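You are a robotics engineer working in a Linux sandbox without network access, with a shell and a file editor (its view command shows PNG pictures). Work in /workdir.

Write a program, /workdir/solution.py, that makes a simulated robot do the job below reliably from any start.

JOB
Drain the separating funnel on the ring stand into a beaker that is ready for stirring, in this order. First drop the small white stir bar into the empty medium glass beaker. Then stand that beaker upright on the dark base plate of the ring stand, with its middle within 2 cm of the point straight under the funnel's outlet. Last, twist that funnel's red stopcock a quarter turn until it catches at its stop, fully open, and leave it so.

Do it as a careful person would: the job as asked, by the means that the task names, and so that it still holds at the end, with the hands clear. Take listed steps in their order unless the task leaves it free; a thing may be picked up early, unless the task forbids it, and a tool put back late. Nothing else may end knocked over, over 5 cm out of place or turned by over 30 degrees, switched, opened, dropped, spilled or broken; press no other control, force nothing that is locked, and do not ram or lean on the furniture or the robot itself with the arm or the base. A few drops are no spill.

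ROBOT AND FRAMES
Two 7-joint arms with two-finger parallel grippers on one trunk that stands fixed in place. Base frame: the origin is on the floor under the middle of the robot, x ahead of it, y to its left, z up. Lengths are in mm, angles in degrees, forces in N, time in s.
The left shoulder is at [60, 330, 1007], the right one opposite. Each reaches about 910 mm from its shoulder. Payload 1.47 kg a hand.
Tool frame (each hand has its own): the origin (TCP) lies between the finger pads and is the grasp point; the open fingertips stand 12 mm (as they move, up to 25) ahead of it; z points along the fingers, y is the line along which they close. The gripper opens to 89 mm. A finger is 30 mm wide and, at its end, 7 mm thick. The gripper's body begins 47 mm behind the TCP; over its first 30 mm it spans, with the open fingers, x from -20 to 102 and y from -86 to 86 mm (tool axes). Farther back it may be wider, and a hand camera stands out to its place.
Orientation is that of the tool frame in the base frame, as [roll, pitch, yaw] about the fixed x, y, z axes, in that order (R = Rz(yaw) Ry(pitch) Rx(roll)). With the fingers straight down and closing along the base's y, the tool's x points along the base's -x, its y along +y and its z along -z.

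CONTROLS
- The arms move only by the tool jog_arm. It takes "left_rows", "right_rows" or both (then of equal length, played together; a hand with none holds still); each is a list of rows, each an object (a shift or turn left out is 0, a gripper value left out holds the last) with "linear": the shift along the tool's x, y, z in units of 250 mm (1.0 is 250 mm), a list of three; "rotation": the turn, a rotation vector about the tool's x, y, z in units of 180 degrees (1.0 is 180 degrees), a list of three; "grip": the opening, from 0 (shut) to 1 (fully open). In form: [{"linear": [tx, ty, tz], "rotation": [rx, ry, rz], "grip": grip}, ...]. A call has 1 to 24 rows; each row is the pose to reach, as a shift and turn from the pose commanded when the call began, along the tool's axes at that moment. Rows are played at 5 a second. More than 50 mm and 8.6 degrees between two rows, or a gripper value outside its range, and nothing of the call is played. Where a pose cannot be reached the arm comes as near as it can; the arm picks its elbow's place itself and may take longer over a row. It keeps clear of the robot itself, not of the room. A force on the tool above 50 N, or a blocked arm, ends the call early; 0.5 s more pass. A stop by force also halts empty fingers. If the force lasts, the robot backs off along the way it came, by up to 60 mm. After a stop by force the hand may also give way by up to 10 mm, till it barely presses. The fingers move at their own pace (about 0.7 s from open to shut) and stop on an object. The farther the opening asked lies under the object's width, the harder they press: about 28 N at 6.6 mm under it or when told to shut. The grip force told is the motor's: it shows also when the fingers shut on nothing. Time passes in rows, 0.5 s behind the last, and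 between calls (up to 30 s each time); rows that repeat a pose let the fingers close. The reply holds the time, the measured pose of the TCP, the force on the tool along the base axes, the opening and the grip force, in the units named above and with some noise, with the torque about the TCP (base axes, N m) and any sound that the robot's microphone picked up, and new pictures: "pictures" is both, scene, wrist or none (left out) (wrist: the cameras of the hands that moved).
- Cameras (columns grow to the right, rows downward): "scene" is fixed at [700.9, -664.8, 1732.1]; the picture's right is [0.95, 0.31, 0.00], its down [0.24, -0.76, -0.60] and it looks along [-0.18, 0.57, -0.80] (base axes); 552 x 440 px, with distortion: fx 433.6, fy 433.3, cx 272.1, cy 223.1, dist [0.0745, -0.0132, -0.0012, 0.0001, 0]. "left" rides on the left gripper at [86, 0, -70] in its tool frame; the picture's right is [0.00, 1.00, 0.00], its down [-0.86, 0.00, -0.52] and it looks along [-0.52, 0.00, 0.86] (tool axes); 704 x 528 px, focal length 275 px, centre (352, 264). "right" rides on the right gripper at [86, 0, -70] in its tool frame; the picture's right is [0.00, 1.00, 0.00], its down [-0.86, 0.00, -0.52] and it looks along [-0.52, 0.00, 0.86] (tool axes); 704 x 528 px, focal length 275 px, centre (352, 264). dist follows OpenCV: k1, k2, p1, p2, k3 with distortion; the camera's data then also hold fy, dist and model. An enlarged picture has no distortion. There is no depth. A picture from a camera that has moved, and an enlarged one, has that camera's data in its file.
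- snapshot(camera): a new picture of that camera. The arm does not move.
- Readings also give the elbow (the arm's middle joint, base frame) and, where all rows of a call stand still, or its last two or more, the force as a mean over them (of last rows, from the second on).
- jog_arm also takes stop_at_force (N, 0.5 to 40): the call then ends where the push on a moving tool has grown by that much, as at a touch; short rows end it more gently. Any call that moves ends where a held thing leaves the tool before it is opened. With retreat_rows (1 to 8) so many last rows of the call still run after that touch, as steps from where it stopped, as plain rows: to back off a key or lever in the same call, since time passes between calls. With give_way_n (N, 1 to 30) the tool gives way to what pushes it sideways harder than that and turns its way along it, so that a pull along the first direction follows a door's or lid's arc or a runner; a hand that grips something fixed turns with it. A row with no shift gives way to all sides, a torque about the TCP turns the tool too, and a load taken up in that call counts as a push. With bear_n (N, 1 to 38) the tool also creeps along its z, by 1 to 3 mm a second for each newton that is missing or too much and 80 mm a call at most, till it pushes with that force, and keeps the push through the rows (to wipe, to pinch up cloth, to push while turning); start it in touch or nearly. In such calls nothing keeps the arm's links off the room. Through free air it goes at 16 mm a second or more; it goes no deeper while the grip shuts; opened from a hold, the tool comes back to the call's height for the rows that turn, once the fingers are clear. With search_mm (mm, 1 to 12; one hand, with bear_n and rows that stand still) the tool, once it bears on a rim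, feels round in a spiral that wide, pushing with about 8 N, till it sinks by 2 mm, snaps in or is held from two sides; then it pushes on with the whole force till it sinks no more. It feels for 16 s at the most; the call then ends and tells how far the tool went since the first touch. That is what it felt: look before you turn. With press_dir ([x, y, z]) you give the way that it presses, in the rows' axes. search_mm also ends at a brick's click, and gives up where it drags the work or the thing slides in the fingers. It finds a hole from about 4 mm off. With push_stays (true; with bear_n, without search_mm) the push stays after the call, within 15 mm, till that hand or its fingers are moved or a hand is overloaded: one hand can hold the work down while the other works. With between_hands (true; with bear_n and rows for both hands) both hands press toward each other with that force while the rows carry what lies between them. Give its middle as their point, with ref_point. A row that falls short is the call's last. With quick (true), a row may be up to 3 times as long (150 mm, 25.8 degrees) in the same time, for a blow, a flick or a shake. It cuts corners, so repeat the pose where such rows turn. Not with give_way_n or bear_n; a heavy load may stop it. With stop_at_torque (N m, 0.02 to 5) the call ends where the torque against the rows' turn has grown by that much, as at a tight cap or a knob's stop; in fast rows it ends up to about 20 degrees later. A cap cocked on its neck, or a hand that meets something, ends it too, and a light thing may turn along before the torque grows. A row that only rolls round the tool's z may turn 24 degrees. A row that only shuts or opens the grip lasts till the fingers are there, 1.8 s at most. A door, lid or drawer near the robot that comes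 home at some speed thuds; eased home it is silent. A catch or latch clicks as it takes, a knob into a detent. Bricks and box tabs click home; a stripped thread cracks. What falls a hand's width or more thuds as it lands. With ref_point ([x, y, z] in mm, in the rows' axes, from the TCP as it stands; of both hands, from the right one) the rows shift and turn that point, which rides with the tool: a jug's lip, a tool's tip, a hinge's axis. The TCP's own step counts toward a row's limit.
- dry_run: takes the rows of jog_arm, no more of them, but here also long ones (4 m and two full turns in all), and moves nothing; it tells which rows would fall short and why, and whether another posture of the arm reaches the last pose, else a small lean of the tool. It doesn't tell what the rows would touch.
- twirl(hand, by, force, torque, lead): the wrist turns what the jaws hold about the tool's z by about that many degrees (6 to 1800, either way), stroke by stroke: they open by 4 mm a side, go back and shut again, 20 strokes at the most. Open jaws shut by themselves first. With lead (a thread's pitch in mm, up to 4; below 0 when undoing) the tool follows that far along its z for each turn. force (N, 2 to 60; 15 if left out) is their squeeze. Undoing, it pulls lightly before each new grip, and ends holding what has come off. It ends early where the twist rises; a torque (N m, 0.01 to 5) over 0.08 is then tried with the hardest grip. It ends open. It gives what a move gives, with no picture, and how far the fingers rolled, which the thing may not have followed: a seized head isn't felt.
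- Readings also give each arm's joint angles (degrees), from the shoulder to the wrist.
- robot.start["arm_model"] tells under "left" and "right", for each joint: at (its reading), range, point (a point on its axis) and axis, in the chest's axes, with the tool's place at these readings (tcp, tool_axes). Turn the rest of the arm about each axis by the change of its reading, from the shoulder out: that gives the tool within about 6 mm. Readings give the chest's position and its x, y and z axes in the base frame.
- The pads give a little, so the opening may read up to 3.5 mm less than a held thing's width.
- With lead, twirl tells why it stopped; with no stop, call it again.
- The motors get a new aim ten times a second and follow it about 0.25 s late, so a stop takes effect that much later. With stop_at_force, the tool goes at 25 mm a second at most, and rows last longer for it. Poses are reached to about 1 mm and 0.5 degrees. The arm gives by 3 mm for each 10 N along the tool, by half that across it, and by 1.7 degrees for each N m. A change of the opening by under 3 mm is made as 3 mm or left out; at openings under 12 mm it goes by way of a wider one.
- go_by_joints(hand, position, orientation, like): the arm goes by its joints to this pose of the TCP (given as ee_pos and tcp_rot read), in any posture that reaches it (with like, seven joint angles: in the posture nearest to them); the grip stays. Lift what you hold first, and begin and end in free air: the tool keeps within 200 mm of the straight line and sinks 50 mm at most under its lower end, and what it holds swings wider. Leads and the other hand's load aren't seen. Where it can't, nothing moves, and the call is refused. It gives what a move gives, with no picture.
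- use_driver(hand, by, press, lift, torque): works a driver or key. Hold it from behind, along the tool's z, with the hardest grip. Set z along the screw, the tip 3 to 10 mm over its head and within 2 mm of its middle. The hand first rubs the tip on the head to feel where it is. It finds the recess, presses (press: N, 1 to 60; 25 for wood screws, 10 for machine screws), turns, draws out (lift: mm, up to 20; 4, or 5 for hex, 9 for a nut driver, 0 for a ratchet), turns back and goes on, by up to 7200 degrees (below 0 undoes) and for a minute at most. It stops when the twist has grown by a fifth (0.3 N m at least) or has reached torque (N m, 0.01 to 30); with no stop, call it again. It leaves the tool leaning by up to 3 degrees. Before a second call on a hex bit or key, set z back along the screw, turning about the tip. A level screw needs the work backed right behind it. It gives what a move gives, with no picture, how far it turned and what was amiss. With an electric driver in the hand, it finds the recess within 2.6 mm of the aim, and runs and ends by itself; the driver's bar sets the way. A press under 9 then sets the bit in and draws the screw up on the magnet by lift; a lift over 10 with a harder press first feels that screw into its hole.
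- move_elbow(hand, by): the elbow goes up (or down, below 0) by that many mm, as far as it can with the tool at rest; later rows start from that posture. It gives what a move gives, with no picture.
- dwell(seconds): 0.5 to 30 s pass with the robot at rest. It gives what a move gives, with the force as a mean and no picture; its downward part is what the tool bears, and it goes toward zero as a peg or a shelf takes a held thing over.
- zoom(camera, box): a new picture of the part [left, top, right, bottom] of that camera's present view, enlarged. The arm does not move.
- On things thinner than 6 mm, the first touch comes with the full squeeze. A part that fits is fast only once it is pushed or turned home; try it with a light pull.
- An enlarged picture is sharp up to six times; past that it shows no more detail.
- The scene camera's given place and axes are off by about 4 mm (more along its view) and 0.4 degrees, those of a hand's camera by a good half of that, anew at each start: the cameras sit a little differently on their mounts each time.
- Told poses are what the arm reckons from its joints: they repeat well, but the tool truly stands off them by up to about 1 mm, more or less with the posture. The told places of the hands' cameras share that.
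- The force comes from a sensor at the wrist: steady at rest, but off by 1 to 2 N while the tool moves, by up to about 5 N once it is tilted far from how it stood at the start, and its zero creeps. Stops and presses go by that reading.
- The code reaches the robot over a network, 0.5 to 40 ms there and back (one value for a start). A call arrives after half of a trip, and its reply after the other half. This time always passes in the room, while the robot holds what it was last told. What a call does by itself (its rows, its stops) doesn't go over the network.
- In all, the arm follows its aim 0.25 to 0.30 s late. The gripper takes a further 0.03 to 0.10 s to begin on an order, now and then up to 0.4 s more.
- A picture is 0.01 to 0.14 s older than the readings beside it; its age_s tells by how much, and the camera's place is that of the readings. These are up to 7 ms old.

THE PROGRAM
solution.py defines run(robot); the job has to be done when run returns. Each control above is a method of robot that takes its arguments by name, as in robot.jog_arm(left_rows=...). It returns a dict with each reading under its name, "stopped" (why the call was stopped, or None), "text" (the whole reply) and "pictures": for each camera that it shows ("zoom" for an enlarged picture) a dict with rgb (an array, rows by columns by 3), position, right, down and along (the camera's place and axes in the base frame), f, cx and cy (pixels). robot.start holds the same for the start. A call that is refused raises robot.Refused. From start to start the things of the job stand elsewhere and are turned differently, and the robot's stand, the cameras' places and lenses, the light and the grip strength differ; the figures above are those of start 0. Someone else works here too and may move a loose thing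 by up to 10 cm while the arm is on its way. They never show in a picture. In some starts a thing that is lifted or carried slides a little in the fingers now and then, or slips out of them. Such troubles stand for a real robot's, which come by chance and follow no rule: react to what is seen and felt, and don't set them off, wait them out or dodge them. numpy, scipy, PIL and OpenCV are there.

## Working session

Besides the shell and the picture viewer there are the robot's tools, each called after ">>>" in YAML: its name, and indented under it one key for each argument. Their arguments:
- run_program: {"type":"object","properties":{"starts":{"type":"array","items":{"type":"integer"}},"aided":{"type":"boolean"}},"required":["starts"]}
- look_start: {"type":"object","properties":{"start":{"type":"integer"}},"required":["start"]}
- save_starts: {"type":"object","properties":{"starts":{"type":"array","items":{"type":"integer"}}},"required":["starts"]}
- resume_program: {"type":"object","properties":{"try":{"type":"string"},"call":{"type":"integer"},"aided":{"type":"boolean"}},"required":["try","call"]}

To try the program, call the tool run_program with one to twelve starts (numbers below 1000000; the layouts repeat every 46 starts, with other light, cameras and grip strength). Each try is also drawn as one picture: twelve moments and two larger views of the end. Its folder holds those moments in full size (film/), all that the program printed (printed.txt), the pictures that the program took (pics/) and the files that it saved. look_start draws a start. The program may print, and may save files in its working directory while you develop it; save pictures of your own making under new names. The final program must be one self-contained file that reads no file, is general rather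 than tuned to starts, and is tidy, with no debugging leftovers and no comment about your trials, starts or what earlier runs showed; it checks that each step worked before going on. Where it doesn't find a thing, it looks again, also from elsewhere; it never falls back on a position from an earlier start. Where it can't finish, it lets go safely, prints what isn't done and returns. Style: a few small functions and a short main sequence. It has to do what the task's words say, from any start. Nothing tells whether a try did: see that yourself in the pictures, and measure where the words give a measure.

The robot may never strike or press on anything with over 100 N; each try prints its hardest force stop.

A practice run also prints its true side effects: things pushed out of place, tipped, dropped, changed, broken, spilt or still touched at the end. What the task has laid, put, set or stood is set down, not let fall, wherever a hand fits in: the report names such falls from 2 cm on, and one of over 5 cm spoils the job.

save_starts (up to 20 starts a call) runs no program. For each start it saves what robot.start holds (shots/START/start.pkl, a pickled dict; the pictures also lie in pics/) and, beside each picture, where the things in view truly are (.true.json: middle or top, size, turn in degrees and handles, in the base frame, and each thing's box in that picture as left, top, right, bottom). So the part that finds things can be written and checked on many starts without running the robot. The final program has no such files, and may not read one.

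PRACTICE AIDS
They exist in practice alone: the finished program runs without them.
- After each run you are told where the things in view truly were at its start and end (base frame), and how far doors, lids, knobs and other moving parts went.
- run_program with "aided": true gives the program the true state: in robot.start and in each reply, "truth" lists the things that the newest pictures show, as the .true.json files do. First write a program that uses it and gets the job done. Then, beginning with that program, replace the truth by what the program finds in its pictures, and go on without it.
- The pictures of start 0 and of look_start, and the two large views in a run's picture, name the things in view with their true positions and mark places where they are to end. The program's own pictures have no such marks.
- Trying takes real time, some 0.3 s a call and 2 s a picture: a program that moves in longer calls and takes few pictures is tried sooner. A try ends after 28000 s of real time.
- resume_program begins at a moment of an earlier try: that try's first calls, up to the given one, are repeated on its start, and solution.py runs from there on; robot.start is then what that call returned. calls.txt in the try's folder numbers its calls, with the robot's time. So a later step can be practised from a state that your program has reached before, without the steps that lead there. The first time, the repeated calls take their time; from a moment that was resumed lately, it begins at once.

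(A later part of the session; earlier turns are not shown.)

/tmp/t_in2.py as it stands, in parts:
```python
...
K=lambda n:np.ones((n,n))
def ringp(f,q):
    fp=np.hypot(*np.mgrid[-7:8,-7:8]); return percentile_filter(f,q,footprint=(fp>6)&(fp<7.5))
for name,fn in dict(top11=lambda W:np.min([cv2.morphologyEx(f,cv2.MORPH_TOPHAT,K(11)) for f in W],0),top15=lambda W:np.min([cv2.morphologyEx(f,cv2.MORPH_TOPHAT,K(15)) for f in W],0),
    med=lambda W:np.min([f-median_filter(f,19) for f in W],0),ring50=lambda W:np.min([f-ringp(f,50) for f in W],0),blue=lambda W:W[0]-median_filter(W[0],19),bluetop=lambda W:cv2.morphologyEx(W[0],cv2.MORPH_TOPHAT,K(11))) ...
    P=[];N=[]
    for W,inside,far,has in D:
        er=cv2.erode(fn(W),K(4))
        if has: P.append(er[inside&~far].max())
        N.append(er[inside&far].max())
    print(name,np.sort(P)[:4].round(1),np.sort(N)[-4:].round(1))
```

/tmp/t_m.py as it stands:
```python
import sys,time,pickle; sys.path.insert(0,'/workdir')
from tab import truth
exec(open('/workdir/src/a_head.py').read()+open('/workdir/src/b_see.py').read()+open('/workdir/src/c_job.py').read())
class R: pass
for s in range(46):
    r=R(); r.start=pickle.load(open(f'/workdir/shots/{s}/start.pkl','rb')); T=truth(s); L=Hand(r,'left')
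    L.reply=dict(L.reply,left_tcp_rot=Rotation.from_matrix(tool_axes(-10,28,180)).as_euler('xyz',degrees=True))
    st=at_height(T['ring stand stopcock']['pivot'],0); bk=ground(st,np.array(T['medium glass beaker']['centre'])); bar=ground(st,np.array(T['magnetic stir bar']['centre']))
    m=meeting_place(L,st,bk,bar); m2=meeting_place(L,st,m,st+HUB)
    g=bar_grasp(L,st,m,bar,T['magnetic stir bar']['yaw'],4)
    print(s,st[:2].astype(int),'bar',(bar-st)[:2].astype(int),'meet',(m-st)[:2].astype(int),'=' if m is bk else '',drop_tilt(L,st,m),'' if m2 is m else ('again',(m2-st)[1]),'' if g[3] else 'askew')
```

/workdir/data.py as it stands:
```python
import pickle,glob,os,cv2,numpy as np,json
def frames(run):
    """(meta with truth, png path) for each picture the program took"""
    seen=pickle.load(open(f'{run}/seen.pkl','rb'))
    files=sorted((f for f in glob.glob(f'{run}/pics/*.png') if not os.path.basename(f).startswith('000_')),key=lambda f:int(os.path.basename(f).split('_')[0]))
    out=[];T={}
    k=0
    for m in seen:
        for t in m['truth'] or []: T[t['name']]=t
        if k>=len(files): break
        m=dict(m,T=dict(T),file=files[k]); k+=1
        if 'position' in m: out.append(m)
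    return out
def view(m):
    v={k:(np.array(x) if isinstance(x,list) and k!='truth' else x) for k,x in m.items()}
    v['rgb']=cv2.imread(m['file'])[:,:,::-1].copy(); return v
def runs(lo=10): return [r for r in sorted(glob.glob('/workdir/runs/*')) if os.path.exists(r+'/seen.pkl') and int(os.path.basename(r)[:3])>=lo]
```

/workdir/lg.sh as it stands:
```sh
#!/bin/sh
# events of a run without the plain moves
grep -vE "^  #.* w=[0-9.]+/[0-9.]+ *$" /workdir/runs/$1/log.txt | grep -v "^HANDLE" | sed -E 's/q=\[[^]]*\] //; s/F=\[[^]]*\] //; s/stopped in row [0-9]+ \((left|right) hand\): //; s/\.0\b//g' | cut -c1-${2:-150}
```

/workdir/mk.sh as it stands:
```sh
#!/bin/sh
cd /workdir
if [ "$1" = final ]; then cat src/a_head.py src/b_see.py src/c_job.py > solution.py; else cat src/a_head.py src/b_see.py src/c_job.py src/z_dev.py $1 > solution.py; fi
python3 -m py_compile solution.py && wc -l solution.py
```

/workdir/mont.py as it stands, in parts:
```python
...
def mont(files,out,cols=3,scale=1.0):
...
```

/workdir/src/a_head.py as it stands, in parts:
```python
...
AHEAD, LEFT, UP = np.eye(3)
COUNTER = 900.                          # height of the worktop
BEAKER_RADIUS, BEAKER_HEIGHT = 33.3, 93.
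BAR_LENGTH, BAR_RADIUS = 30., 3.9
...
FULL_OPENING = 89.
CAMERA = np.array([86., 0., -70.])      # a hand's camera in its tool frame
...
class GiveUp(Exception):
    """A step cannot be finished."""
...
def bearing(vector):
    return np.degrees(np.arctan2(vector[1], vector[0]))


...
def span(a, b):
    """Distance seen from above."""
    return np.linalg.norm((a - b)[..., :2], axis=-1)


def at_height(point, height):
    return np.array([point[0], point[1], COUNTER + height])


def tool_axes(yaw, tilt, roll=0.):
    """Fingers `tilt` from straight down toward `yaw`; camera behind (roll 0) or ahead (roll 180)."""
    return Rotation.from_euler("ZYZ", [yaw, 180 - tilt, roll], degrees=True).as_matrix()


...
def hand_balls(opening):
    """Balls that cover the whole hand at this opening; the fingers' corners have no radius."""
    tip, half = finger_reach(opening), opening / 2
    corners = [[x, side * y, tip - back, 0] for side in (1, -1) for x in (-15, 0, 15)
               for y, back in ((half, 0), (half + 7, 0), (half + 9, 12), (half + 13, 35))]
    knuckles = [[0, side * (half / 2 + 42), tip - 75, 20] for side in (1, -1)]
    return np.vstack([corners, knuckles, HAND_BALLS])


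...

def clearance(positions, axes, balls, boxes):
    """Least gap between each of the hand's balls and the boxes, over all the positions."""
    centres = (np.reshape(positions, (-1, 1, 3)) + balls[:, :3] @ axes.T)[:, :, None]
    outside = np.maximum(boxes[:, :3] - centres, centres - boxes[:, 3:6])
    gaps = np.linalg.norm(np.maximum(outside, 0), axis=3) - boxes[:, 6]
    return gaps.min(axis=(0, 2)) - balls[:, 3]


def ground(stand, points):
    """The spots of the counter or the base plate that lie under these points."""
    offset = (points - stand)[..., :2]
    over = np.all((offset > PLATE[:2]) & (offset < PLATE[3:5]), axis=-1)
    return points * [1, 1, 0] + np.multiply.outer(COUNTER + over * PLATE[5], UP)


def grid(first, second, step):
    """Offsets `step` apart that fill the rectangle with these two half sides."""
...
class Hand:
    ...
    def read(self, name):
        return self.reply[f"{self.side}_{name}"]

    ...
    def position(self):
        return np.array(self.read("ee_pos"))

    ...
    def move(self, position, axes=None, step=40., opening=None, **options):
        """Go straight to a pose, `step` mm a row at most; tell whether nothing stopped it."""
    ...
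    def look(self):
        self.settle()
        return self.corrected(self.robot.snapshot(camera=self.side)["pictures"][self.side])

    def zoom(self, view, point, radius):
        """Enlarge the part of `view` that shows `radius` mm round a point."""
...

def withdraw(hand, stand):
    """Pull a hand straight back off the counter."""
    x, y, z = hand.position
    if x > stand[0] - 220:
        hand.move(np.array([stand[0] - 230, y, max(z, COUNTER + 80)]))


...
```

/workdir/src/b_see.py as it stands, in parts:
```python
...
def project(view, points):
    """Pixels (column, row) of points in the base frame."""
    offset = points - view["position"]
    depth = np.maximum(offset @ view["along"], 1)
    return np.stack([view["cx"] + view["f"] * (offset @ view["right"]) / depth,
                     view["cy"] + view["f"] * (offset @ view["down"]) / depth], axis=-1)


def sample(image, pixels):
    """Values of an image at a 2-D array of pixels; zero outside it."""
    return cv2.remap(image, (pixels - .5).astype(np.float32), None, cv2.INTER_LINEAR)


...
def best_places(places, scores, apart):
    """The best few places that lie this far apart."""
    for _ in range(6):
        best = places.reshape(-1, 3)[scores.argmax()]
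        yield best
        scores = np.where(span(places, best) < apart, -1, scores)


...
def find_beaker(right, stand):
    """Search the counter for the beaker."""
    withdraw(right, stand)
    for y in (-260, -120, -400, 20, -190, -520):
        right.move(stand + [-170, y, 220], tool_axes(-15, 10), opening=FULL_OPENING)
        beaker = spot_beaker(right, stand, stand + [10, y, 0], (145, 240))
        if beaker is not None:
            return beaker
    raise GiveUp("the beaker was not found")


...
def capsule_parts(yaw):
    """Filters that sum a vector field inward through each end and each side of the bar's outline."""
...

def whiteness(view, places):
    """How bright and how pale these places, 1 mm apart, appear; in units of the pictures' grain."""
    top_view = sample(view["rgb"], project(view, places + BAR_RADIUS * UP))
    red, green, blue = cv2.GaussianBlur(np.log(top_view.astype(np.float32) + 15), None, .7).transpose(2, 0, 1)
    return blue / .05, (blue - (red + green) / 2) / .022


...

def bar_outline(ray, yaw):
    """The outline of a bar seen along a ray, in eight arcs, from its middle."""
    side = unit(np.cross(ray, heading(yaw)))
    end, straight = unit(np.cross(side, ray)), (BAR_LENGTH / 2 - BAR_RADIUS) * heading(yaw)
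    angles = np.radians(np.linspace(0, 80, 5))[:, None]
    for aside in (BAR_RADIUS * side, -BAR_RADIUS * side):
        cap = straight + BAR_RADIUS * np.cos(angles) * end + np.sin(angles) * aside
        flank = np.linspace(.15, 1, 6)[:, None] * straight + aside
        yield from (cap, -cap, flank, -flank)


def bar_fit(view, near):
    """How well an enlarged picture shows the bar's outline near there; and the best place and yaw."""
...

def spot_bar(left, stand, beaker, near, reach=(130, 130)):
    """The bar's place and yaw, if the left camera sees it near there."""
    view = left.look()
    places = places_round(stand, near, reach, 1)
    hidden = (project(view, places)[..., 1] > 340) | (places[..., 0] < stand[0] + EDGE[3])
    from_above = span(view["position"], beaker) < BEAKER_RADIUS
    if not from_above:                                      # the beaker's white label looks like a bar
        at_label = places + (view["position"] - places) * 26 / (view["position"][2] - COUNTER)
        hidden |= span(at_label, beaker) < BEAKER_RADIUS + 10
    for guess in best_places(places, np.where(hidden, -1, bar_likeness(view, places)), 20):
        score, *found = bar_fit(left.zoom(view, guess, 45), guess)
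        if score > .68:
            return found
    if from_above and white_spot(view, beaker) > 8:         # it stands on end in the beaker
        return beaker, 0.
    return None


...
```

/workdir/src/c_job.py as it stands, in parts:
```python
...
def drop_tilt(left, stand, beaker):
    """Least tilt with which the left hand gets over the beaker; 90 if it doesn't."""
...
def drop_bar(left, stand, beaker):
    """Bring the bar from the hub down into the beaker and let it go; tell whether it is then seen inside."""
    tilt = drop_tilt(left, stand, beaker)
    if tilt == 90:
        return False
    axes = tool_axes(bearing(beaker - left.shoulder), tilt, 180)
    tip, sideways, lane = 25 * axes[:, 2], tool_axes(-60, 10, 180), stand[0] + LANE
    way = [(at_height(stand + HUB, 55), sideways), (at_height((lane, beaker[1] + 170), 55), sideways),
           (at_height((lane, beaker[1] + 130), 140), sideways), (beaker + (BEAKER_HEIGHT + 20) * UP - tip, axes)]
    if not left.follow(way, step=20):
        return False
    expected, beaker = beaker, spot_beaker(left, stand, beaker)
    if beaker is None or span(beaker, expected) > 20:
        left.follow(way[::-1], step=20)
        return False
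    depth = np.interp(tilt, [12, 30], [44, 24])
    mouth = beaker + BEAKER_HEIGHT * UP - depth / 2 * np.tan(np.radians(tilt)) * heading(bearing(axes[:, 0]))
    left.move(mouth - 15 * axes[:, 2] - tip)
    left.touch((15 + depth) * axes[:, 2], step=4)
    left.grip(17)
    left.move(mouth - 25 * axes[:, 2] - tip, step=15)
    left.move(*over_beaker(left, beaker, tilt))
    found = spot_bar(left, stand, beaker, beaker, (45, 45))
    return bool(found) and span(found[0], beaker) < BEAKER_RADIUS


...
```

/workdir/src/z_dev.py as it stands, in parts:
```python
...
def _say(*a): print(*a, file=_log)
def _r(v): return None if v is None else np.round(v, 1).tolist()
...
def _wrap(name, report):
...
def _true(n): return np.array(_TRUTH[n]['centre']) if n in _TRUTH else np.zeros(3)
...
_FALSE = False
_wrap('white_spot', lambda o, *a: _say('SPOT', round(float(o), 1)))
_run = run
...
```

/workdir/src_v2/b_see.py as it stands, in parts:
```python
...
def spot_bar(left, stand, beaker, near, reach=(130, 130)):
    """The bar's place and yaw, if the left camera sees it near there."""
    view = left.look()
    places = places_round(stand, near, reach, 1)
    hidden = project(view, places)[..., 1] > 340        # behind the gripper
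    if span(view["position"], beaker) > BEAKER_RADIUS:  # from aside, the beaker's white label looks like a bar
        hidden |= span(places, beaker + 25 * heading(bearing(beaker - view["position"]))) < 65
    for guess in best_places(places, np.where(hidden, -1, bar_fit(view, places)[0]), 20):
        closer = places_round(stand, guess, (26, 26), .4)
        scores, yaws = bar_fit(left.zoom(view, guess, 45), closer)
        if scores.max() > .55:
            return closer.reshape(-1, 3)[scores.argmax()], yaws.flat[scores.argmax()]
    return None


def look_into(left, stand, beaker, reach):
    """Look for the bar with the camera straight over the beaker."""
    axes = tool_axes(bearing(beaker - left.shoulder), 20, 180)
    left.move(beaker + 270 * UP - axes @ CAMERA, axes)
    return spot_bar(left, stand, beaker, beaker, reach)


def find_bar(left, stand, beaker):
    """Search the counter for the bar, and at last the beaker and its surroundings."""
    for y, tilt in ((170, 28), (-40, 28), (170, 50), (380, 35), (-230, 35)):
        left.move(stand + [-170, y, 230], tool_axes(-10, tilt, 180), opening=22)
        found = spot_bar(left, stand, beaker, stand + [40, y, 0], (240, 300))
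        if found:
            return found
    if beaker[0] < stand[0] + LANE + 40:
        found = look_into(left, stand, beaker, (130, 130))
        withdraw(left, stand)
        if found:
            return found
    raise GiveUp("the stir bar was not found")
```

>>> run_program:
  starts: [31,44,11,40,28,45,6,34]
  aided: true

```text
start 31: the program ran to its end; ended at 259 s after 215 calls; force stops 0; side effects: none; picture: runs/013_start31/film.png
truly, at the start (base frame, mm): magnetic stir bar middle [631.0, -66.0, 904.0], turned 53.0 degrees; medium glass beaker middle [777.0, -136.0, 947.0], turned -101.0 degrees; ring stand base top [740.0, 20.0, 912.0], turned -90.0 degrees; ring stand stopcock middle [734.0, 20.0, 1084.0], turned to 0.0 degrees (shut 0.0, open 90.0)
truly, at the end (base frame, mm): magnetic stir bar middle [752.0, 16.0, 920.0], turned -28.0 degrees; medium glass beaker middle [742.0, 22.0, 959.0], turned -89.0 degrees; ring stand base top [740.0, 20.0, 912.0], turned -90.0 degrees; ring stand stopcock middle [736.0, 22.0, 1086.0], turned to 90.0 degrees (shut 0.0, open 90.0); separating funnel middle [741.0, 21.0, 1164.0], turned 0.0 degrees; ring stand middle [770.0, 20.0, 1150.0], turned -90.0 degrees; glass cloth middle [752.0, 348.0, 901.0], its own corners [[621.0, 465.0, 903.0], [633.0, 226.0, 901.0], [875.0, 236.0, 902.0], [863.0, 475.0, 901.0]], 100% lying open; dispenser head middle [789.0, -280.0, 1022.0], turned -90.0 degrees; dispenser piston middle [830.0, -280.0, 1166.0], slid to -0.0 (shut 0.0, open 30.0); dye bottle middle [830.0, -280.0, 992.0], turned -90.0 degrees
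truly, parts that move: ring stand stopcock turns from 0 (shut) to 90 (open) degrees: 0 at the start, 0 to 90 on the way, 90 at the end; dispenser piston slides from 0 (shut) to 30 (open) mm: -0 at the start, -0 to -0 on the way, -0 at the end

start 44: the program ran to its end; ended at 270 s after 199 calls; force stops 0; side effects: none; picture: runs/013_start44/film.png
truly, at the start (base frame, mm): magnetic stir bar middle [554.0, 171.0, 904.0], turned -121.0 degrees; medium glass beaker middle [585.0, -288.0, 947.0], turned -27.0 degrees; ring stand base top [690.0, 20.0, 912.0], turned -90.0 degrees; ring stand stopcock middle [684.0, 20.0, 1084.0], turned to 0.0 degrees (shut 0.0, open 90.0); separating funnel middle [690.0, 20.0, 1161.0], turned 0.0 degrees
truly, at the end (base frame, mm): magnetic stir bar middle [702.0, 17.0, 920.0], turned 142.0 degrees; medium glass beaker middle [694.0, 20.0, 959.0], turned -4.0 degrees; ring stand base top [690.0, 20.0, 912.0], turned -90.0 degrees; ring stand stopcock middle [684.0, 20.0, 1085.0], turned to 90.0 degrees (shut 0.0, open 90.0); separating funnel middle [690.0, 20.0, 1163.0], turned 0.0 degrees; ring stand middle [720.0, 20.0, 1150.0], turned -90.0 degrees; glass cloth middle [702.0, 348.0, 901.0], its own corners [[571.0, 465.0, 903.0], [583.0, 226.0, 901.0], [825.0, 236.0, 902.0], [813.0, 475.0, 901.0]], 100% lying open; dispenser head middle [739.0, -280.0, 1022.0], turned -90.0 degrees; dispenser piston middle [780.0, -280.0, 1166.0], slid to -0.0 (shut 0.0, open 30.0); dye bottle middle [780.0, -280.0, 992.0], turned -90.0 degrees
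truly, parts that move: ring stand stopcock turns from 0 (shut) to 90 (open) degrees: 0 at the start, 0 to 90 on the way, 90 at the end; dispenser piston slides from 0 (shut) to 30 (open) mm: -0 at the start, -0 to -0 on the way, -0 at the end

start 11: the program ran to its end; ended at 265 s after 196 calls; force stops 0; side effects: none; picture: runs/013_start11/film.png
truly, at the start (base frame, mm): magnetic stir bar middle [896.0, 183.0, 904.0], turned -130.0 degrees; medium glass beaker middle [756.0, -136.0, 947.0], turned 73.0 degrees; ring stand base top [790.0, 20.0, 912.0], turned -90.0 degrees; ring stand stopcock middle [784.0, 20.0, 1084.0], turned to 0.0 degrees (shut 0.0, open 90.0)
truly, at the end (base frame, mm): magnetic stir bar middle [806.0, 24.0, 920.0], turned 162.0 degrees; medium glass beaker middle [792.0, 21.0, 959.0], turned 87.0 degrees; ring stand base top [790.0, 20.0, 912.0], turned -90.0 degrees; ring stand stopcock middle [784.0, 20.0, 1085.0], turned to 90.0 degrees (shut 0.0, open 90.0); separating funnel middle [790.0, 20.0, 1163.0], turned 0.0 degrees; ring stand middle [820.0, 20.0, 1150.0], turned -90.0 degrees; glass cloth middle [802.0, 348.0, 901.0], its own corners [[671.0, 465.0, 903.0], [683.0, 226.0, 901.0], [925.0, 236.0, 902.0], [913.0, 475.0, 901.0]], 100% lying open; dispenser head middle [840.0, -280.0, 1022.0], turned -90.0 degrees; dispenser piston middle [880.0, -280.0, 1166.0], slid to -0.0 (shut 0.0, open 30.0); dye bottle middle [880.0, -280.0, 992.0], turned -90.0 degrees
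truly, parts that move: ring stand stopcock turns from 0 (shut) to 90 (open) degrees: 0 at the start, 0 to 90 on the way, 90 at the end; dispenser piston slides from 0 (shut) to 30 (open) mm: -0 at the start, -0 to -0 on the way, -0 at the end

start 40: the program ran to its end; ended at 229 s after 170 calls; force stops 0; side effects: none; picture: runs/013_start40/film.png
truly, at the start (base frame, mm): magnetic stir bar middle [602.0, 98.0, 904.0], turned -63.0 degrees; medium glass beaker middle [668.0, -240.0, 947.0], turned 125.0 degrees; ring stand base top [740.0, -30.0, 912.0], turned -90.0 degrees; ring stand stopcock middle [734.0, -30.0, 1084.0], turned to 0.0 degrees (shut 0.0, open 90.0)
truly, at the end (base frame, mm): magnetic stir bar middle [738.0, -27.0, 920.0], turned 147.0 degrees; medium glass beaker middle [743.0, -30.0, 959.0], turned 140.0 degrees; ring stand base top [740.0, -30.0, 912.0], turned -90.0 degrees; ring stand stopcock middle [734.0, -30.0, 1085.0], turned to 90.0 degrees (shut 0.0, open 90.0); separating funnel middle [740.0, -30.0, 1163.0], turned 0.0 degrees; ring stand middle [770.0, -30.0, 1150.0], turned -90.0 degrees; glass cloth middle [752.0, 298.0, 901.0], its own corners [[621.0, 415.0, 903.0], [633.0, 176.0, 901.0], [875.0, 186.0, 902.0], [863.0, 425.0, 901.0]], 100% lying open; dispenser head middle [789.0, -330.0, 1022.0], turned -90.0 degrees; dispenser piston middle [830.0, -330.0, 1166.0], slid to -0.0 (shut 0.0, open 30.0); dye bottle middle [830.0, -330.0, 992.0], turned -90.0 degrees
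truly, parts that move: ring stand stopcock turns from 0 (shut) to 90 (open) degrees: 0 at the start, 0 to 90 on the way, 90 at the end; dispenser piston slides from 0 (shut) to 30 (open) mm: -0 at the start, -0 to -0 on the way, -0 at the end

start 28: the program ran to its end; ended at 250 s after 184 calls; force stops 0; side effects: none; picture: runs/013_start28/film.png
truly, at the start (base frame, mm): magnetic stir bar middle [606.0, 361.0, 904.0], turned 125.0 degrees; medium glass beaker middle [743.0, -133.0, 947.0], turned -93.0 degrees; ring stand base top [740.0, 20.0, 912.0], turned -90.0 degrees; ring stand stopcock middle [734.0, 20.0, 1084.0], turned to 0.0 degrees (shut 0.0, open 90.0); separating funnel middle [740.0, 20.0, 1161.0], turned 0.0 degrees
truly, at the end (base frame, mm): magnetic stir bar middle [724.0, 28.0, 930.0], turned -30.0 degrees; medium glass beaker middle [739.0, 19.0, 959.0], turned -78.0 degrees; ring stand base top [740.0, 20.0, 912.0], turned -90.0 degrees; ring stand stopcock middle [734.0, 20.0, 1085.0], turned to 90.0 degrees (shut 0.0, open 90.0); separating funnel middle [740.0, 20.0, 1163.0], turned 0.0 degrees; ring stand middle [770.0, 20.0, 1150.0], turned -90.0 degrees; glass cloth middle [752.0, 348.0, 901.0], its own corners [[621.0, 465.0, 903.0], [633.0, 226.0, 901.0], [875.0, 236.0, 902.0], [863.0, 475.0, 901.0]], 100% lying open; dispenser head middle [789.0, -280.0, 1022.0], turned -90.0 degrees; dispenser piston middle [830.0, -280.0, 1166.0], slid to -0.0 (shut 0.0, open 30.0); dye bottle middle [830.0, -280.0, 992.0], turned -90.0 degrees
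truly, parts that move: ring stand stopcock turns from 0 (shut) to 90 (open) degrees: 0 at the start, 0 to 90 on the way, 90 at the end; dispenser piston slides from 0 (shut) to 30 (open) mm: -0 at the start, -0 to -0 on the way, -0 at the end

start 45: the program ran to its end; ended at 156 s after 122 calls; force stops 0; side effects: none; picture: runs/013_start45/film.png
truly, at the start (base frame, mm): magnetic stir bar middle [815.0, 178.0, 904.0], turned 14.0 degrees; medium glass beaker middle [591.0, -112.0, 947.0], turned 98.0 degrees; ring stand base top [690.0, 20.0, 912.0], turned -90.0 degrees; ring stand stopcock middle [684.0, 20.0, 1084.0], turned to 0.0 degrees (shut 0.0, open 90.0); separating funnel middle [690.0, 20.0, 1161.0], turned 0.0 degrees; dispenser piston middle [780.0, -280.0, 1166.0], slid to -0.0 (shut 0.0, open 30.0)
truly, at the end (base frame, mm): magnetic stir bar middle [703.0, 15.0, 920.0], turned 24.0 degrees; medium glass beaker middle [688.0, 20.0, 959.0], turned 107.0 degrees; ring stand base top [690.0, 20.0, 912.0], turned -90.0 degrees; ring stand stopcock middle [684.0, 20.0, 1085.0], turned to 90.0 degrees (shut 0.0, open 90.0); separating funnel middle [690.0, 20.0, 1163.0], turned 0.0 degrees; ring stand middle [720.0, 20.0, 1150.0], turned -90.0 degrees; glass cloth middle [702.0, 348.0, 901.0], its own corners [[571.0, 465.0, 903.0], [583.0, 226.0, 901.0], [825.0, 236.0, 902.0], [813.0, 475.0, 901.0]], 100% lying open; dispenser head middle [740.0, -280.0, 1022.0], turned -90.0 degrees; dispenser piston middle [780.0, -280.0, 1166.0], slid to -0.0 (shut 0.0, open 30.0); dye bottle middle [780.0, -280.0, 992.0], turned -90.0 degrees
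truly, parts that move: ring stand stopcock turns from 0 (shut) to 90 (open) degrees: 0 at the start, 0 to 90 on the way, 90 at the end; dispenser piston slides from 0 (shut) to 30 (open) mm: -0 at the start, -0 to -0 on the way, -0 at the end

start 6: the program ran to its end; ended at 175 s after 137 calls; force stops 0; side effects: none; picture: runs/013_start6/film.png
truly, at the start (base frame, mm): magnetic stir bar middle [657.0, 79.0, 904.0], turned -27.0 degrees; medium glass beaker middle [771.0, -144.0, 947.0], turned -88.0 degrees; ring stand base top [790.0, 20.0, 912.0], turned -90.0 degrees; ring stand stopcock middle [784.0, 20.0, 1084.0], turned to 0.0 degrees (shut 0.0, open 90.0)
truly, at the end (base frame, mm): magnetic stir bar middle [786.0, 35.0, 920.0], turned -163.0 degrees; medium glass beaker middle [787.0, 18.0, 959.0], turned -73.0 degrees; ring stand base top [790.0, 20.0, 912.0], turned -90.0 degrees; ring stand stopcock middle [784.0, 20.0, 1085.0], turned to 90.0 degrees (shut 0.0, open 90.0); separating funnel middle [790.0, 20.0, 1163.0], turned 0.0 degrees; ring stand middle [820.0, 20.0, 1150.0], turned -90.0 degrees; glass cloth middle [802.0, 348.0, 901.0], its own corners [[671.0, 465.0, 903.0], [683.0, 226.0, 901.0], [925.0, 236.0, 902.0], [913.0, 475.0, 901.0]], 100% lying open; dispenser head middle [839.0, -280.0, 1022.0], turned -90.0 degrees; dispenser piston middle [880.0, -280.0, 1166.0], slid to -0.0 (shut 0.0, open 30.0); dye bottle middle [880.0, -280.0, 992.0], turned -90.0 degrees
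truly, parts that move: ring stand stopcock turns from 0 (shut) to 90 (open) degrees: 0 at the start, 0 to 90 on the way, 90 at the end; dispenser piston slides from 0 (shut) to 30 (open) mm: -0 at the start, -0 to -0 on the way, -0 at the end

start 34: the program ran to its end; ended at 201 s after 186 calls; force stops 0; side effects: none; picture: runs/013_start34/film.png
truly, at the start (base frame, mm): magnetic stir bar middle [556.0, 199.0, 904.0], turned -67.0 degrees; medium glass beaker middle [599.0, -203.0, 947.0], turned 13.0 degrees; ring stand base top [690.0, 20.0, 912.0], turned -90.0 degrees; ring stand stopcock middle [684.0, 20.0, 1084.0], turned to 0.0 degrees (shut 0.0, open 90.0); separating funnel middle [690.0, 20.0, 1161.0], turned 0.0 degrees
truly, at the end (base frame, mm): medium glass beaker middle [599.0, -203.0, 947.0], turned 13.0 degrees; ring stand base top [690.0, 20.0, 912.0], turned -90.0 degrees; ring stand stopcock middle [684.0, 20.0, 1084.0], turned to 0.0 degrees (shut 0.0, open 90.0); separating funnel middle [690.0, 20.0, 1161.0], turned 0.0 degrees; ring stand middle [720.0, 20.0, 1150.0], turned -90.0 degrees; cork ring top [650.0, -580.0, 918.0], turned -90.0 degrees; dispenser head middle [739.0, -280.0, 1022.0], turned -90.0 degrees; dispenser piston middle [780.0, -280.0, 1166.0], slid to -0.0 (shut 0.0, open 30.0); dye bottle middle [780.0, -280.0, 992.0], turned -90.0 degrees; glass cloth middle [702.0, 348.0, 901.0], its own corners [[571.0, 465.0, 903.0], [583.0, 226.0, 901.0], [825.0, 236.0, 902.0], [813.0, 475.0, 901.0]], 100% lying open; glass stopper middle [864.0, -436.0, 1099.0], turned 110.0 degrees; amber reagent bottle middle [864.0, -436.0, 1000.0], turned 110.0 degrees
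truly, parts that move: ring stand stopcock turns from 0 (shut) to 90 (open) degrees: 0 at the start, 0 to 0 on the way, 0 at the end; dispenser piston slides from 0 (shut) to 30 (open) mm: -0 at the start, -0 to -0 on the way, -0 at the end
Not done (the stir bar was not found): the stir bar is not in the beaker; the beaker is not under the outlet; the stopcock is not open.
```

```bash
cd /workdir && ./lg.sh 013_start34 170 | tail -28; echo; ./lg.sh 013_start28 150 | grep -vE "^BEAKER|MEET"| head -24; echo;  ./lg.sh 013_start44 150 | grep -vE "^BEAKER|MEET" | head -24
```

```text
BAR ([553.3, 200.9, 900], 114) err ([-2.7, 1.9], 1) [0.85] true [556, 199, 904]
MEET [-89, -222, 0] 21 True
PLAN [-137, 181, 0] 114 yaw 4 tilt 0 open 47 False
BAR ([553.8, 199.9, 900], 111) err ([-2.2, 0.9], -2) [0.8] true [556, 199, 904]
PLAN [-136, 180, 0] 111 yaw 1 tilt 15 open 47 False
TAKE_BAR False
  #49 t=63.1 l p=[582.5, 159.7, 927.8] w=30.8/26 TOUCH 
BEAKER right [601.3, -201.6, 900] err [2.3, 1.4] [0.58, 0.68] true [599, -203, 947] 0
BAR ([579.3, 161.4, 900], 102) err ([-2.7, 1.4], -1) [0.83] true [582, 160, 904]
MEET [-89, -222, 0] 21 True
PLAN [-111, 142, 0] 102 yaw -78 tilt 0 open 26 True
BAR ([581.8, 161.4, 900], 102) err ([-0.2, 1.4], -1) [0.86] true [582, 160, 904]
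PLAN [-108, 142, 0] 102 yaw -78 tilt 0 open 26 True
  #76 t=98.3 l p=[582.3, 161.8, 924.5] w=25.1/0.3 TOUCH 
TAKE_BAR True
BEAKER left [597.8, -201.6, 900] err [-1.2, 1.4] [0.59, 0.6] true [599, -203, 947] 0
SPOT 7.2
BAR None err None [0.3, 0.37, 0.36, 0.35, 0.31, 0.33] true [611, -213, 919]
DROP_BAR False
BEAKER right [600.3, -202.6, 900] err [1.3, 0.4] [0.55, 0.66] true [599, -203, 947] 0
BAR None err None [0.48, 0.24, 0.44, 0.17, 0.33, 0.27] true [611, -213, 919]
SPOT 6.4
BAR None err None [0.36, 0.3, 0.33, 0.36, 0.29, 0.29] true [611, -213, 919]
BAR None err None [0.42, 0.4, 0.45, 0.51, 0.51, 0.46] true [611, -213, 919]
BAR None err None [0.45, 0.39, 0.43, 0.47, 0.36, 0.38] true [611, -213, 919]
BAR None err None [0.44, 0.38, 0.47, 0.49, 0.51, 0.39] true [611, -213, 919]
BAR None err None [0.35, 0.49, 0.36, 0.36, 0.43, 0.33] true [611, -213, 919]
BAR None err None [0.62, 0.45, 0.5, 0.54, 0.28, 0.5] true [611, -213, 919]

TRI [720.3, 19.1, 1084.3] err [0.3, -0.9, 0.3] mount [-1.7, 1.8, 1] [-0.1  -0.    0.03]
BAR ([605.3, 359.6, 900], 126) err ([-0.7, -1.4], 1) [0.96] true [606, 361, 904]
  #54 t=74.1 r p=[625.6, -110.8, 970.7] w=67.5/27.8 TOUCH 
PLAN [-135, 340, 0] 126 yaw 6 tilt 22 open 45 False
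BAR ([606.8, 360.1, 900], 126) err ([0.8, -0.9], 1) [0.93] true [606, 361, 904]
PLAN [-134, 341, 0] 126 yaw 6 tilt 15 open 45 False
  #73 t=99.6 l p=[607.5, 359.6, 925.5] w=44.8/0.1 TOUCH 
TAKE_BAR False
  #80 t=113.5 l p=[632.8, 159.2, 927.4] w=30/28.1 TOUCH 
BAR ([627.3, 159.1, 900], 111) err ([-0.7, 0.1], 1) [0.82] true [628, 159, 904]
PLAN [-113, 140, 0] 111 yaw -69 tilt 0 open 26 True
BAR ([626.8, 157.1, 900], 111) err ([-1.2, -1.9], 1) [0.89] true [628, 159, 904]
PLAN [-114, 138, 0] 111 yaw -69 tilt 0 open 26 True
  #107 t=149 l p=[627.2, 156.5, 924.4] w=25.5/0.1 TOUCH 
TAKE_BAR True
SPOT 14.9
BAR ([631.8, -111.9, 900], 0) err ([14.8, -12.9], 37) [0.42, 0.36, 0.33, 0.31, 0.26, 0.41] true [617, -99, 919]
DROP_BAR True
  #150 t=212.1 r p=[732.5, 18.1, 983.5] w=67.5/28.1 TOUCH 
TRI [720.5, 18.6, 1084.1] err [0.5, -1.4, 0.1] mount [-1.8, 1.9, 0.9] [-0.1  -0.03  0.02]
  #179 t=244.9 r p=[697.1, 19.6, 1084.2] w=6/27.6 the torque grew by the amount asked 
TWIST_HANDLE True

TRI [669.8, 18.5, 1083.3] err [-0.2, -1.5, -0.7] mount [-0.3, 0.2, 0.1] [-0.01 -0.03 -0.01]
BAR ([555.3, 174, 900], 57) err ([1.3, 3], -2) [0.89] true [554, 171, 904]
  #46 t=62.2 r p=[573.8, -111.1, 970.5] w=66.5/21.5 TOUCH 
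PLAN [-134, 156, 0] 57 yaw -123 tilt 22 open 26 True
BAR ([553.3, 169, 900], 60) err ([-0.7, -2], 1) [0.9] true [554, 171, 904]
PLAN [-136, 150, 0] 60 yaw -120 tilt 22 open 20 True
  #65 t=88.8 l p=[554.9, 171.4, 931.2] w=19.6/0.1 TOUCH 
TAKE_BAR False
BAR ([556.8, 173, 900], 57) err ([1.8, 3], -1) [0.9] true [555, 170, 904]
PLAN [-133, 154, 0] 57 yaw -3 tilt 0 open 45 False
BAR ([557.8, 173, 900], 57) err ([2.8, 3], -1) [0.84] true [555, 170, 904]
PLAN [-132, 154, 0] 57 yaw -3 tilt 0 open 45 False
  #93 t=126.6 l p=[565.5, 172.1, 923.4] w=44.9/0.2 TOUCH 
TAKE_BAR False
  #100 t=138.1 l p=[581.7, 158.6, 930.9] w=7.9/20.6 TOUCH 
BAR ([575.8, 163.5, 900], 171) err ([1.8, 3.5], 1) [0.91] true [574, 160, 904]
PLAN [-114, 145, 0] 171 yaw -9 tilt 0 open 26 True
BAR ([577.3, 162.5, 900], 171) err ([3.3, 2.5], 1) [0.85] true [574, 160, 904]
PLAN [-112, 144, 0] 171 yaw -9 tilt 0 open 26 True
  #127 t=172.9 l p=[577.4, 162.6, 924.8] w=25.9/0 TOUCH 
TAKE_BAR True
BAR ([594.8, -111.5, 900], 135) err ([1.8, 1.5], 0) [0.91] true [593, -113, 908]
DROP_BAR True
  #165 t=234.1 r p=[683.2, 17.7, 983] w=66/21 TOUCH 
```

```bash
cd /workdir && cat > /tmp/t_p.py <<'EOF'
import sys; sys.path.insert(0,'/workdir')
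from data import *
from mont import mont
exec(open('/workdir/src/a_head.py').read()+open('/workdir/src/b_see.py').read())
out=[]
for r in runs(12):
  F=frames(r)
  for i,m in enumerate(F):
    if m['tag']=='spot_bar' and 'zoom' not in m['file'] and 'medium glass beaker' in m['T']:
        T=m['T']; bk=at_height(T['medium glass beaker']['centre'],0); v=view(m); b=T['magnetic stir bar']
        if span(v['position'],bk)>25 or b['centre'][2]<912: continue
        places = bk + grid(45 * AHEAD, 45 * LEFT, 1); W=whiteness(v,places)
        ex=[f-median_filter(f,19) for f in W]; print(m['file'][14:],b,[cv2.erode(e,np.ones((4,4)))[span(places,np.array(b['centre']))<6].max().round(1) for e in ex])
        out.append(cv2.resize(sample(v['rgb'],project(v,places))[:,:,::-1],None,fx=3,fy=3))
mont(out,'/tmp/m.png',5,1)
EOF
python3 /tmp/t_p.py; grep -B8 -A3 "SPOT 7.2" runs/013_start34/log.txt | cut -c1-160
```

```text
012_start44/pics/117_left.png {'name': 'magnetic stir bar', 'centre': [566.0, -94.0, 919.0], 'size': [30.0, 9.0, 9.0], 'yaw': 61.0, 'tilt': 90, 'foot_top_z': [904.0, 934.0]} [np.float32(13.4), np.float32(12.9)]
012_start44/pics/151_left.png {'name': 'magnetic stir bar', 'centre': [566.0, -94.0, 919.0], 'size': [30.0, 9.0, 9.0], 'yaw': 61.0, 'tilt': 90, 'foot_top_z': [904.0, 934.0]} [np.float32(13.5), np.float32(13.8)]
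013_start28/pics/153_left.png {'name': 'magnetic stir bar', 'centre': [617.0, -99.0, 919.0], 'size': [30.0, 9.0, 9.0], 'yaw': -37.0, 'tilt': 122, 'foot_top_z': [903.0, 934.0]} [np.float32(12.0), np.float32(10.4)]
013_start34/pics/117_left.png {'name': 'magnetic stir bar', 'centre': [611.0, -213.0, 919.0], 'size': [30.0, 9.0, 9.0], 'yaw': -67.0, 'tilt': 90, 'foot_top_z': [904.0, 934.0]} [np.float32(10.6), np.float32(6.8)]
013_start34/pics/149_left.png {'name': 'magnetic stir bar', 'centre': [611.0, -213.0, 919.0], 'size': [30.0, 9.0, 9.0], 'yaw': -67.0, 'tilt': 90, 'foot_top_z': [904.0, 934.0]} [np.float32(10.1), np.float32(6.5)]
  #85 t=113.6 l p=[581.1, -71.1, 1040.1] q=[23, 32, 20, 66, -7, 74, -19] F=[0.4, 0.1, -0.4] w=8.1/27.8  
  #86 t=115.8 l p=[594.8, -195.1, 1036.6] q=[37, 46, 15, 47, -12, 67, 4] F=[0.5, 0.0, -0.4] w=8.1/27.9  
BEAKER left [597.8, -201.6, 900.0] err [-1.2, 1.4] [0.59, 0.6] true [599.0, -203.0, 947.0] 0
  #90 t=118.3 l p=[583.3, -187.6, 1031.1] q=[36, 40, 16, 58, -12, 62, 5] F=[0.3, 0.2, -0.2] w=8.1/28.2  
  #91 t=121.6 l p=[595.9, -199.2, 985.3] q=[36, 45, 15, 57, -13, 58, 5] F=[0.4, 0.2, -0.5] w=8.1/28.3  
  #92 t=122.6 l p=[595.9, -199.2, 985.0] q=[36, 45, 15, 57, -13, 58, 5] F=[0.5, 0.2, -0.5] w=16.7/0.1  
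  #93 t=124.2 l p=[580.4, -185.4, 1039.8] q=[36, 39, 16, 58, -12, 63, 5] F=[0.3, 0.2, -0.5] w=16.7/0.0  
  #94 t=125.3 l p=[559.1, -162.2, 1073.2] q=[34, 31, 17, 65, -10, 64, 5] F=[0.4, 0.4, -0.4] w=16.7/0.0  
SPOT 7.2
BAR None err None [0.3, 0.37, 0.36, 0.35, 0.31, 0.33] true [611.0, -213.0, 919.0]
DROP_BAR False
  #103 t=130.0 l p=[459.8, -161.8, 1073.9] q=[36, 15, 19, 88, -9, 57, 12] F=[0.3, 0.2, -0.1] w=16.7/0.1  
```

View /tmp/m.png

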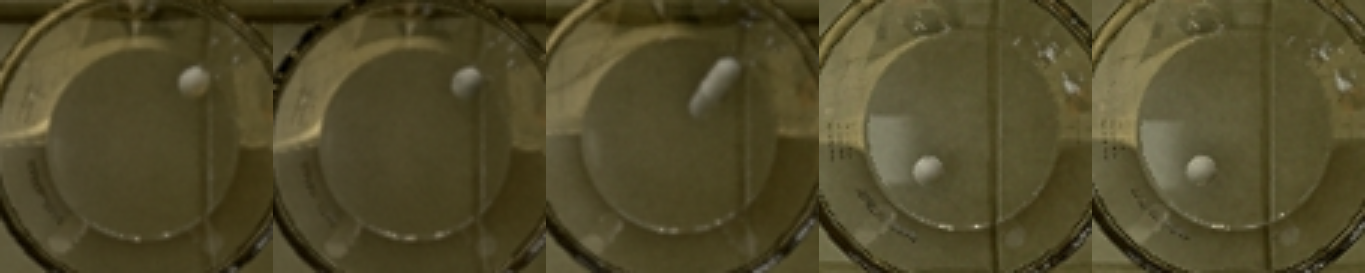

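```bash
cd /workdir && python3 - <<'EOF'
s=open('/tmp/t_in2.py').read()
i=s.index("for name,fn in dict("); j=s.index(".items():")
s=s[:i]+"""M=lambda f,n=19:f-median_filter(f,n)
for name,fn in dict(both=lambda W:np.min([M(f) for f in W],0),blue=lambda W:M(W[0]),blue15=lambda W:M(W[0],15),blue25=lambda W:M(W[0],25),mean=lambda W:M((W[0]+W[1])/2),red=lambda W:M(W[0]-W[1]*.022/.05),ring=lambda W:W[0]-ringp(W[0],60))"""+s[j:]
s=s.replace("T=m['T']; bk","T=m['T']\n        if 'medium glass beaker' not in T: continue\n        bk")
s=s.replace("er=cv2.erode(fn(W),K(4))","er=cv2.erode(fn(W),K(int(sys.argv[1])))").replace("print(name,","print(name,len(P),len(N),")
open('/tmp/t_in2.py','w').write(s)
EOF
python3 /tmp/t_in2.py 4; python3 /tmp/t_in2.py 3
```

```text
both 20 21 [ 6.5  6.8 10.4 12. ] [3.8 4.3 4.3 5.5]
blue 20 21 [10.1 10.6 12.7 13.3] [4.3 4.3 5.3 5.5]
blue15 20 21 [ 9.4  9.4 10.4 12.1] [4.2 4.3 4.4 5.3]
blue25 20 21 [10.  10.6 13.3 13.3] [5.1 5.2 5.9 6.4]
mean 20 21 [ 8.   8.4 11.4 13.1] [5.  5.1 5.2 6.5]
red 20 21 [6.9 6.9 7.5 7.6] [3.8 3.9 4.3 4.5]
ring 20 21 [ 9.8 10.3 11.7 12.6] [3.9 4.1 4.2 4.3]
both 20 21 [ 7.   7.7 10.6 13.3] [ 5.5  5.5  9.1 10.5]
blue 20 21 [11.5 12.  14.1 16.1] [ 6.1  6.2  9.1 10.7]
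blue15 20 21 [10.8 10.9 12.5 14.2] [ 5.6  6.1  8.2 10.2]
blue25 20 21 [11.6 12.5 14.1 16. ] [ 7.5  7.7  9.5 10.8]
mean 20 21 [ 9.4  9.8 12.3 14.7] [ 6.   6.5  9.9 10.8]
red 20 21 [8.2 8.3 9.3 9.4] [5.6 5.6 5.9 5.9]
ring 20 21 [11.6 12.2 13.2 16. ] [5.7 5.9 8.  9.6]
```

```bash
cd /workdir && python3 - <<'EOF'
p='src/b_see.py'; s=open(p).read()
i=s.index("def whiteness"); j=s.index("def bar_outline")
s=s[:i]+'''def top_view(view, places):
    """Logarithms of the red, green and blue at these places, which lie 1 mm apart."""
    colours = sample(view["rgb"], project(view, places + BAR_RADIUS * UP))
    return cv2.GaussianBlur(np.log(colours.astype(np.float32) + 15), None, .7).transpose(2, 0, 1)


def bar_likeness(view, places):
    """How much each place looks like a capsule, brighter and paler than its ground."""
    red, green, blue = top_view(view, places)
    slopes = np.array([np.gradient(blue / .05), np.gradient((blue - (red + green) / 2) / .022)])
    rising = sum(slope / np.hypot(np.hypot(*slope), 1) for slope in slopes)
    scores = []
    for yaw in range(0, 180, 10):
        fits = [cv2.filter2D(rising[0], -1, x) + cv2.filter2D(rising[1], -1, y) for x, y in capsule_parts(yaw)]
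        scores.append(np.min(fits, axis=0) + np.mean(fits, axis=0))
    return np.max(scores, axis=0)


'''+s[j:]
i=s.index("    from_above = span"); 
s=s[:i]+'''    if span(view["position"], beaker) > BEAKER_RADIUS:      # from aside, the beaker's white label looks like a bar
        at_label = places + (view["position"] - places) * 26 / (view["position"][2] - COUNTER)
        hidden |= span(at_label, beaker) < BEAKER_RADIUS + 10
    for guess in best_places(places, np.where(hidden, -1, bar_likeness(view, places)), 20):
        score, *found = bar_fit(left.zoom(view, guess, 45), guess)
        if score > .68:
            return found
    return None


def over_beaker(left, beaker, tilt):
    """Pose that has the left camera straight over the beaker."""
    axes = tool_axes(bearing(beaker - left.shoulder), max(tilt, 20), 180)
    return beaker + 270 * UP - axes @ CAMERA, axes


def bar_inside(view, beaker):
    """Whether a picture from above shows a bright spot of the bar's thickness on the beaker's bottom.

    The bar may lie there, lean on the wall or stand on its end.
    """
    places = beaker + grid(45 * AHEAD, 45 * LEFT, 1)
    blue = top_view(view, places)[2]
    spots = cv2.erode(blue - median_filter(blue, 19), np.ones((4, 4)))
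    return spots[span(places, beaker) < BEAKER_RADIUS - 2].max() > .33


def find_bar(left, stand, beaker):
    """Search the counter for the bar, and the beaker too if the left hand gets over it."""
    searches = [((stand + [-170, y, 230], tool_axes(-10, tilt, 180)), stand + [45, y, 0], (195, 300))
                for y, tilt in ((170, 35), (-40, 35), (170, 50), (380, 35), (-230, 35), (60, 15))]
    tilt = drop_tilt(left, stand, beaker)
    if tilt < 90:
        searches.insert(1, (over_beaker(left, beaker, tilt), beaker, (130, 130)))
    for pose, near, reach in searches:
        approach(left, stand, *pose)
        found = spot_bar(left, stand, beaker, near, reach)
        if found:
            return found
    if tilt < 90:
        approach(left, stand, *over_beaker(left, beaker, tilt))
        if bar_inside(left.look(), beaker):
            return beaker, 0.
    raise GiveUp("the stir bar was not found")

'''
open(p,'w').write(s)
p='src/a_head.py'; s=open(p).read()
i=s.index("def withdraw")
s=s[:i]+'''def approach(hand, stand, position, axes):
    """Go to a pose round the things on the counter: straight back, along its front, and straight in."""
    front = stand[0] - 230
    x, y, z = hand.position
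    if x > front + 10:
        hand.move(np.array([front, y, max(z, COUNTER + 80)]))
    hand.move(np.array([front, *position[1:]]), axes, opening=22 if hand.side == "left" else FULL_OPENING)
    if position[0] > front + 10:
        hand.move(position)


def park(hand, stand):
    """Take a hand out of the other one's way."""
    if hand.side == "left":
        approach(hand, stand, stand + [-230, 300, 220], tool_axes(0, 10, 180))
    else:
        approach(hand, stand, stand + [-230, -420, 220], tool_axes(-20, 40))

'''
open(p,'w').write(s)
p='src/b_see.py'; s=open(p).read()
s=s.replace('''    withdraw(right, stand)
    for y in (-260, -120, -400, 20, -190, -520):
        right.move(stand + [-170, y, 220], tool_axes(-15, 10), opening=FULL_OPENING)
''','''    for y in (-260, -120, -400, 20, -190, -520):
        approach(right, stand, stand + [-170, y, 220], tool_axes(-15, 10))
''')
open(p,'w').write(s)
p='src/c_job.py'; s=open(p).read()
s=s.replace('''    found = spot_bar(left, stand, beaker, beaker, (45, 45))
    return bool(found) and span(found[0], beaker) < BEAKER_RADIUS
''','''    return bar_inside(left.look(), beaker)
''')
open(p,'w').write(s)
p='src/z_dev.py'; s=open(p).read()
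s=s.replace("_wrap('white_spot', lambda o, *a: _say('SPOT', round(float(o), 1)))","""def _spotval(view, beaker):
    places = beaker + grid(45 * AHEAD, 45 * LEFT, 1); blue = top_view(view, places)[2]
    return round(float(cv2.erode(blue - median_filter(blue, 19), np.ones((4, 4)))[span(places, beaker) < BEAKER_RADIUS - 2].max()), 2)
_wrap('bar_inside', lambda o, *a: _say('SPOT', o, _spotval(*a), _r(_true('magnetic stir bar'))))""")
open(p,'w').write(s)
EOF
grep -n withdraw src/*.py; ./mk.sh; grep -A4 "#65 " runs/013_start44/log.txt | cut -c1-170; grep -A4 "#93 " runs/013_start44/log.txt | cut -c1-170; grep -hE " r p=.*(TOUCH|left the tool)" runs/013*/log.txt | grep -oE "p=\[[^]]*\]" | tr '\n' ' '
```

```text
891 solution.py
  #65 t=88.8 l p=[554.9, 171.4, 931.2] q=[-9, 18, 20, 102, 16, 69, -115] F=[0.9, 0.2, 0.4] w=19.6/0.1 stopped in row 12 (left hand): TOUCH 
  #66 t=89.7 l p=[553.7, 170.9, 932.2] q=[-9, 18, 20, 103, 16, 69, -115] F=[0.3, 0.2, 0.3] w=19.9/0.2  
  #67 t=90.7 l p=[555.7, 171.1, 935.8] q=[-9, 18, 20, 102, 16, 69, -115] F=[-0.2, 0.1, 5.7] w=0.0/17.1  
  #68 t=92.5 l p=[561.4, 185.6, 967.9] q=[-10, 17, 20, 97, 15, 75, -115] F=[0.3, 0.0, -0.1] w=0.0/17.3  
TAKE_BAR False
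  #93 t=126.6 l p=[565.5, 172.1, 923.4] q=[-31, 21, 54, 107, -20, 61, 28] F=[0.0, 0.0, 1.0] w=44.9/0.2 stopped in row 13 (left hand): TOUCH 
  #94 t=127.6 l p=[565.3, 172.3, 924.4] q=[-31, 21, 54, 107, -19, 61, 28] F=[0.2, -0.1, 0.3] w=44.9/0.1  
  #95 t=129.0 l p=[566.7, 171.8, 926.8] q=[-31, 21, 54, 106, -20, 62, 28] F=[0.9, 0.3, 4.4] w=7.9/20.5  
  #96 t=130.9 l p=[564.2, 172.8, 967.1] q=[-32, 18, 56, 103, -16, 67, 26] F=[0.0, -0.1, 0.0] w=7.9/20.9  
  #97 t=131.9 l p=[581.6, 173.0, 967.2] q=[-29, 22, 54, 98, -19, 69, 27] F=[0.1, 0.0, 0.4] w=7.9/20.4  
p=[674.5, -109.2, 971.2] p=[783.0, 19.3, 992.0] p=[782.6, 20.6, 983.7] p=[625.6, -110.8, 970.7] p=[732.5, 18.1, 983.5] p=[624.8, -196.3, 970.3] p=[732.5, 22.3, 983.3] p=[625.4, -160.9, 971.4] p=[734.2, -30.9, 989.6] p=[573.8, -111.1, 970.5] p=[683.2, 17.7, 983.0] p=[682.9, 19.5, 983.9] p=[673.5, -110.6, 972.4] p=[784.2, 17.7, 981.3] 
```

```bash
cd /workdir && sed -i 's/for side in (1, -1) for x in (-15, 0, 15)/for side in (1, -1) for x in range(-15, 16, 5)/' src/a_head.py && ./mk.sh && time python3 /tmp/t_m.py | grep -E "askew" | cut -d' ' -f1 | tr '\n' ' '
```

```text
891 solution.py
0 8 11 13 16 17 26 27 28 31 34 36 37 39 40 41 43 44 real	0m13.529s
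user	0m13.479s
sys	0m0.187s
```

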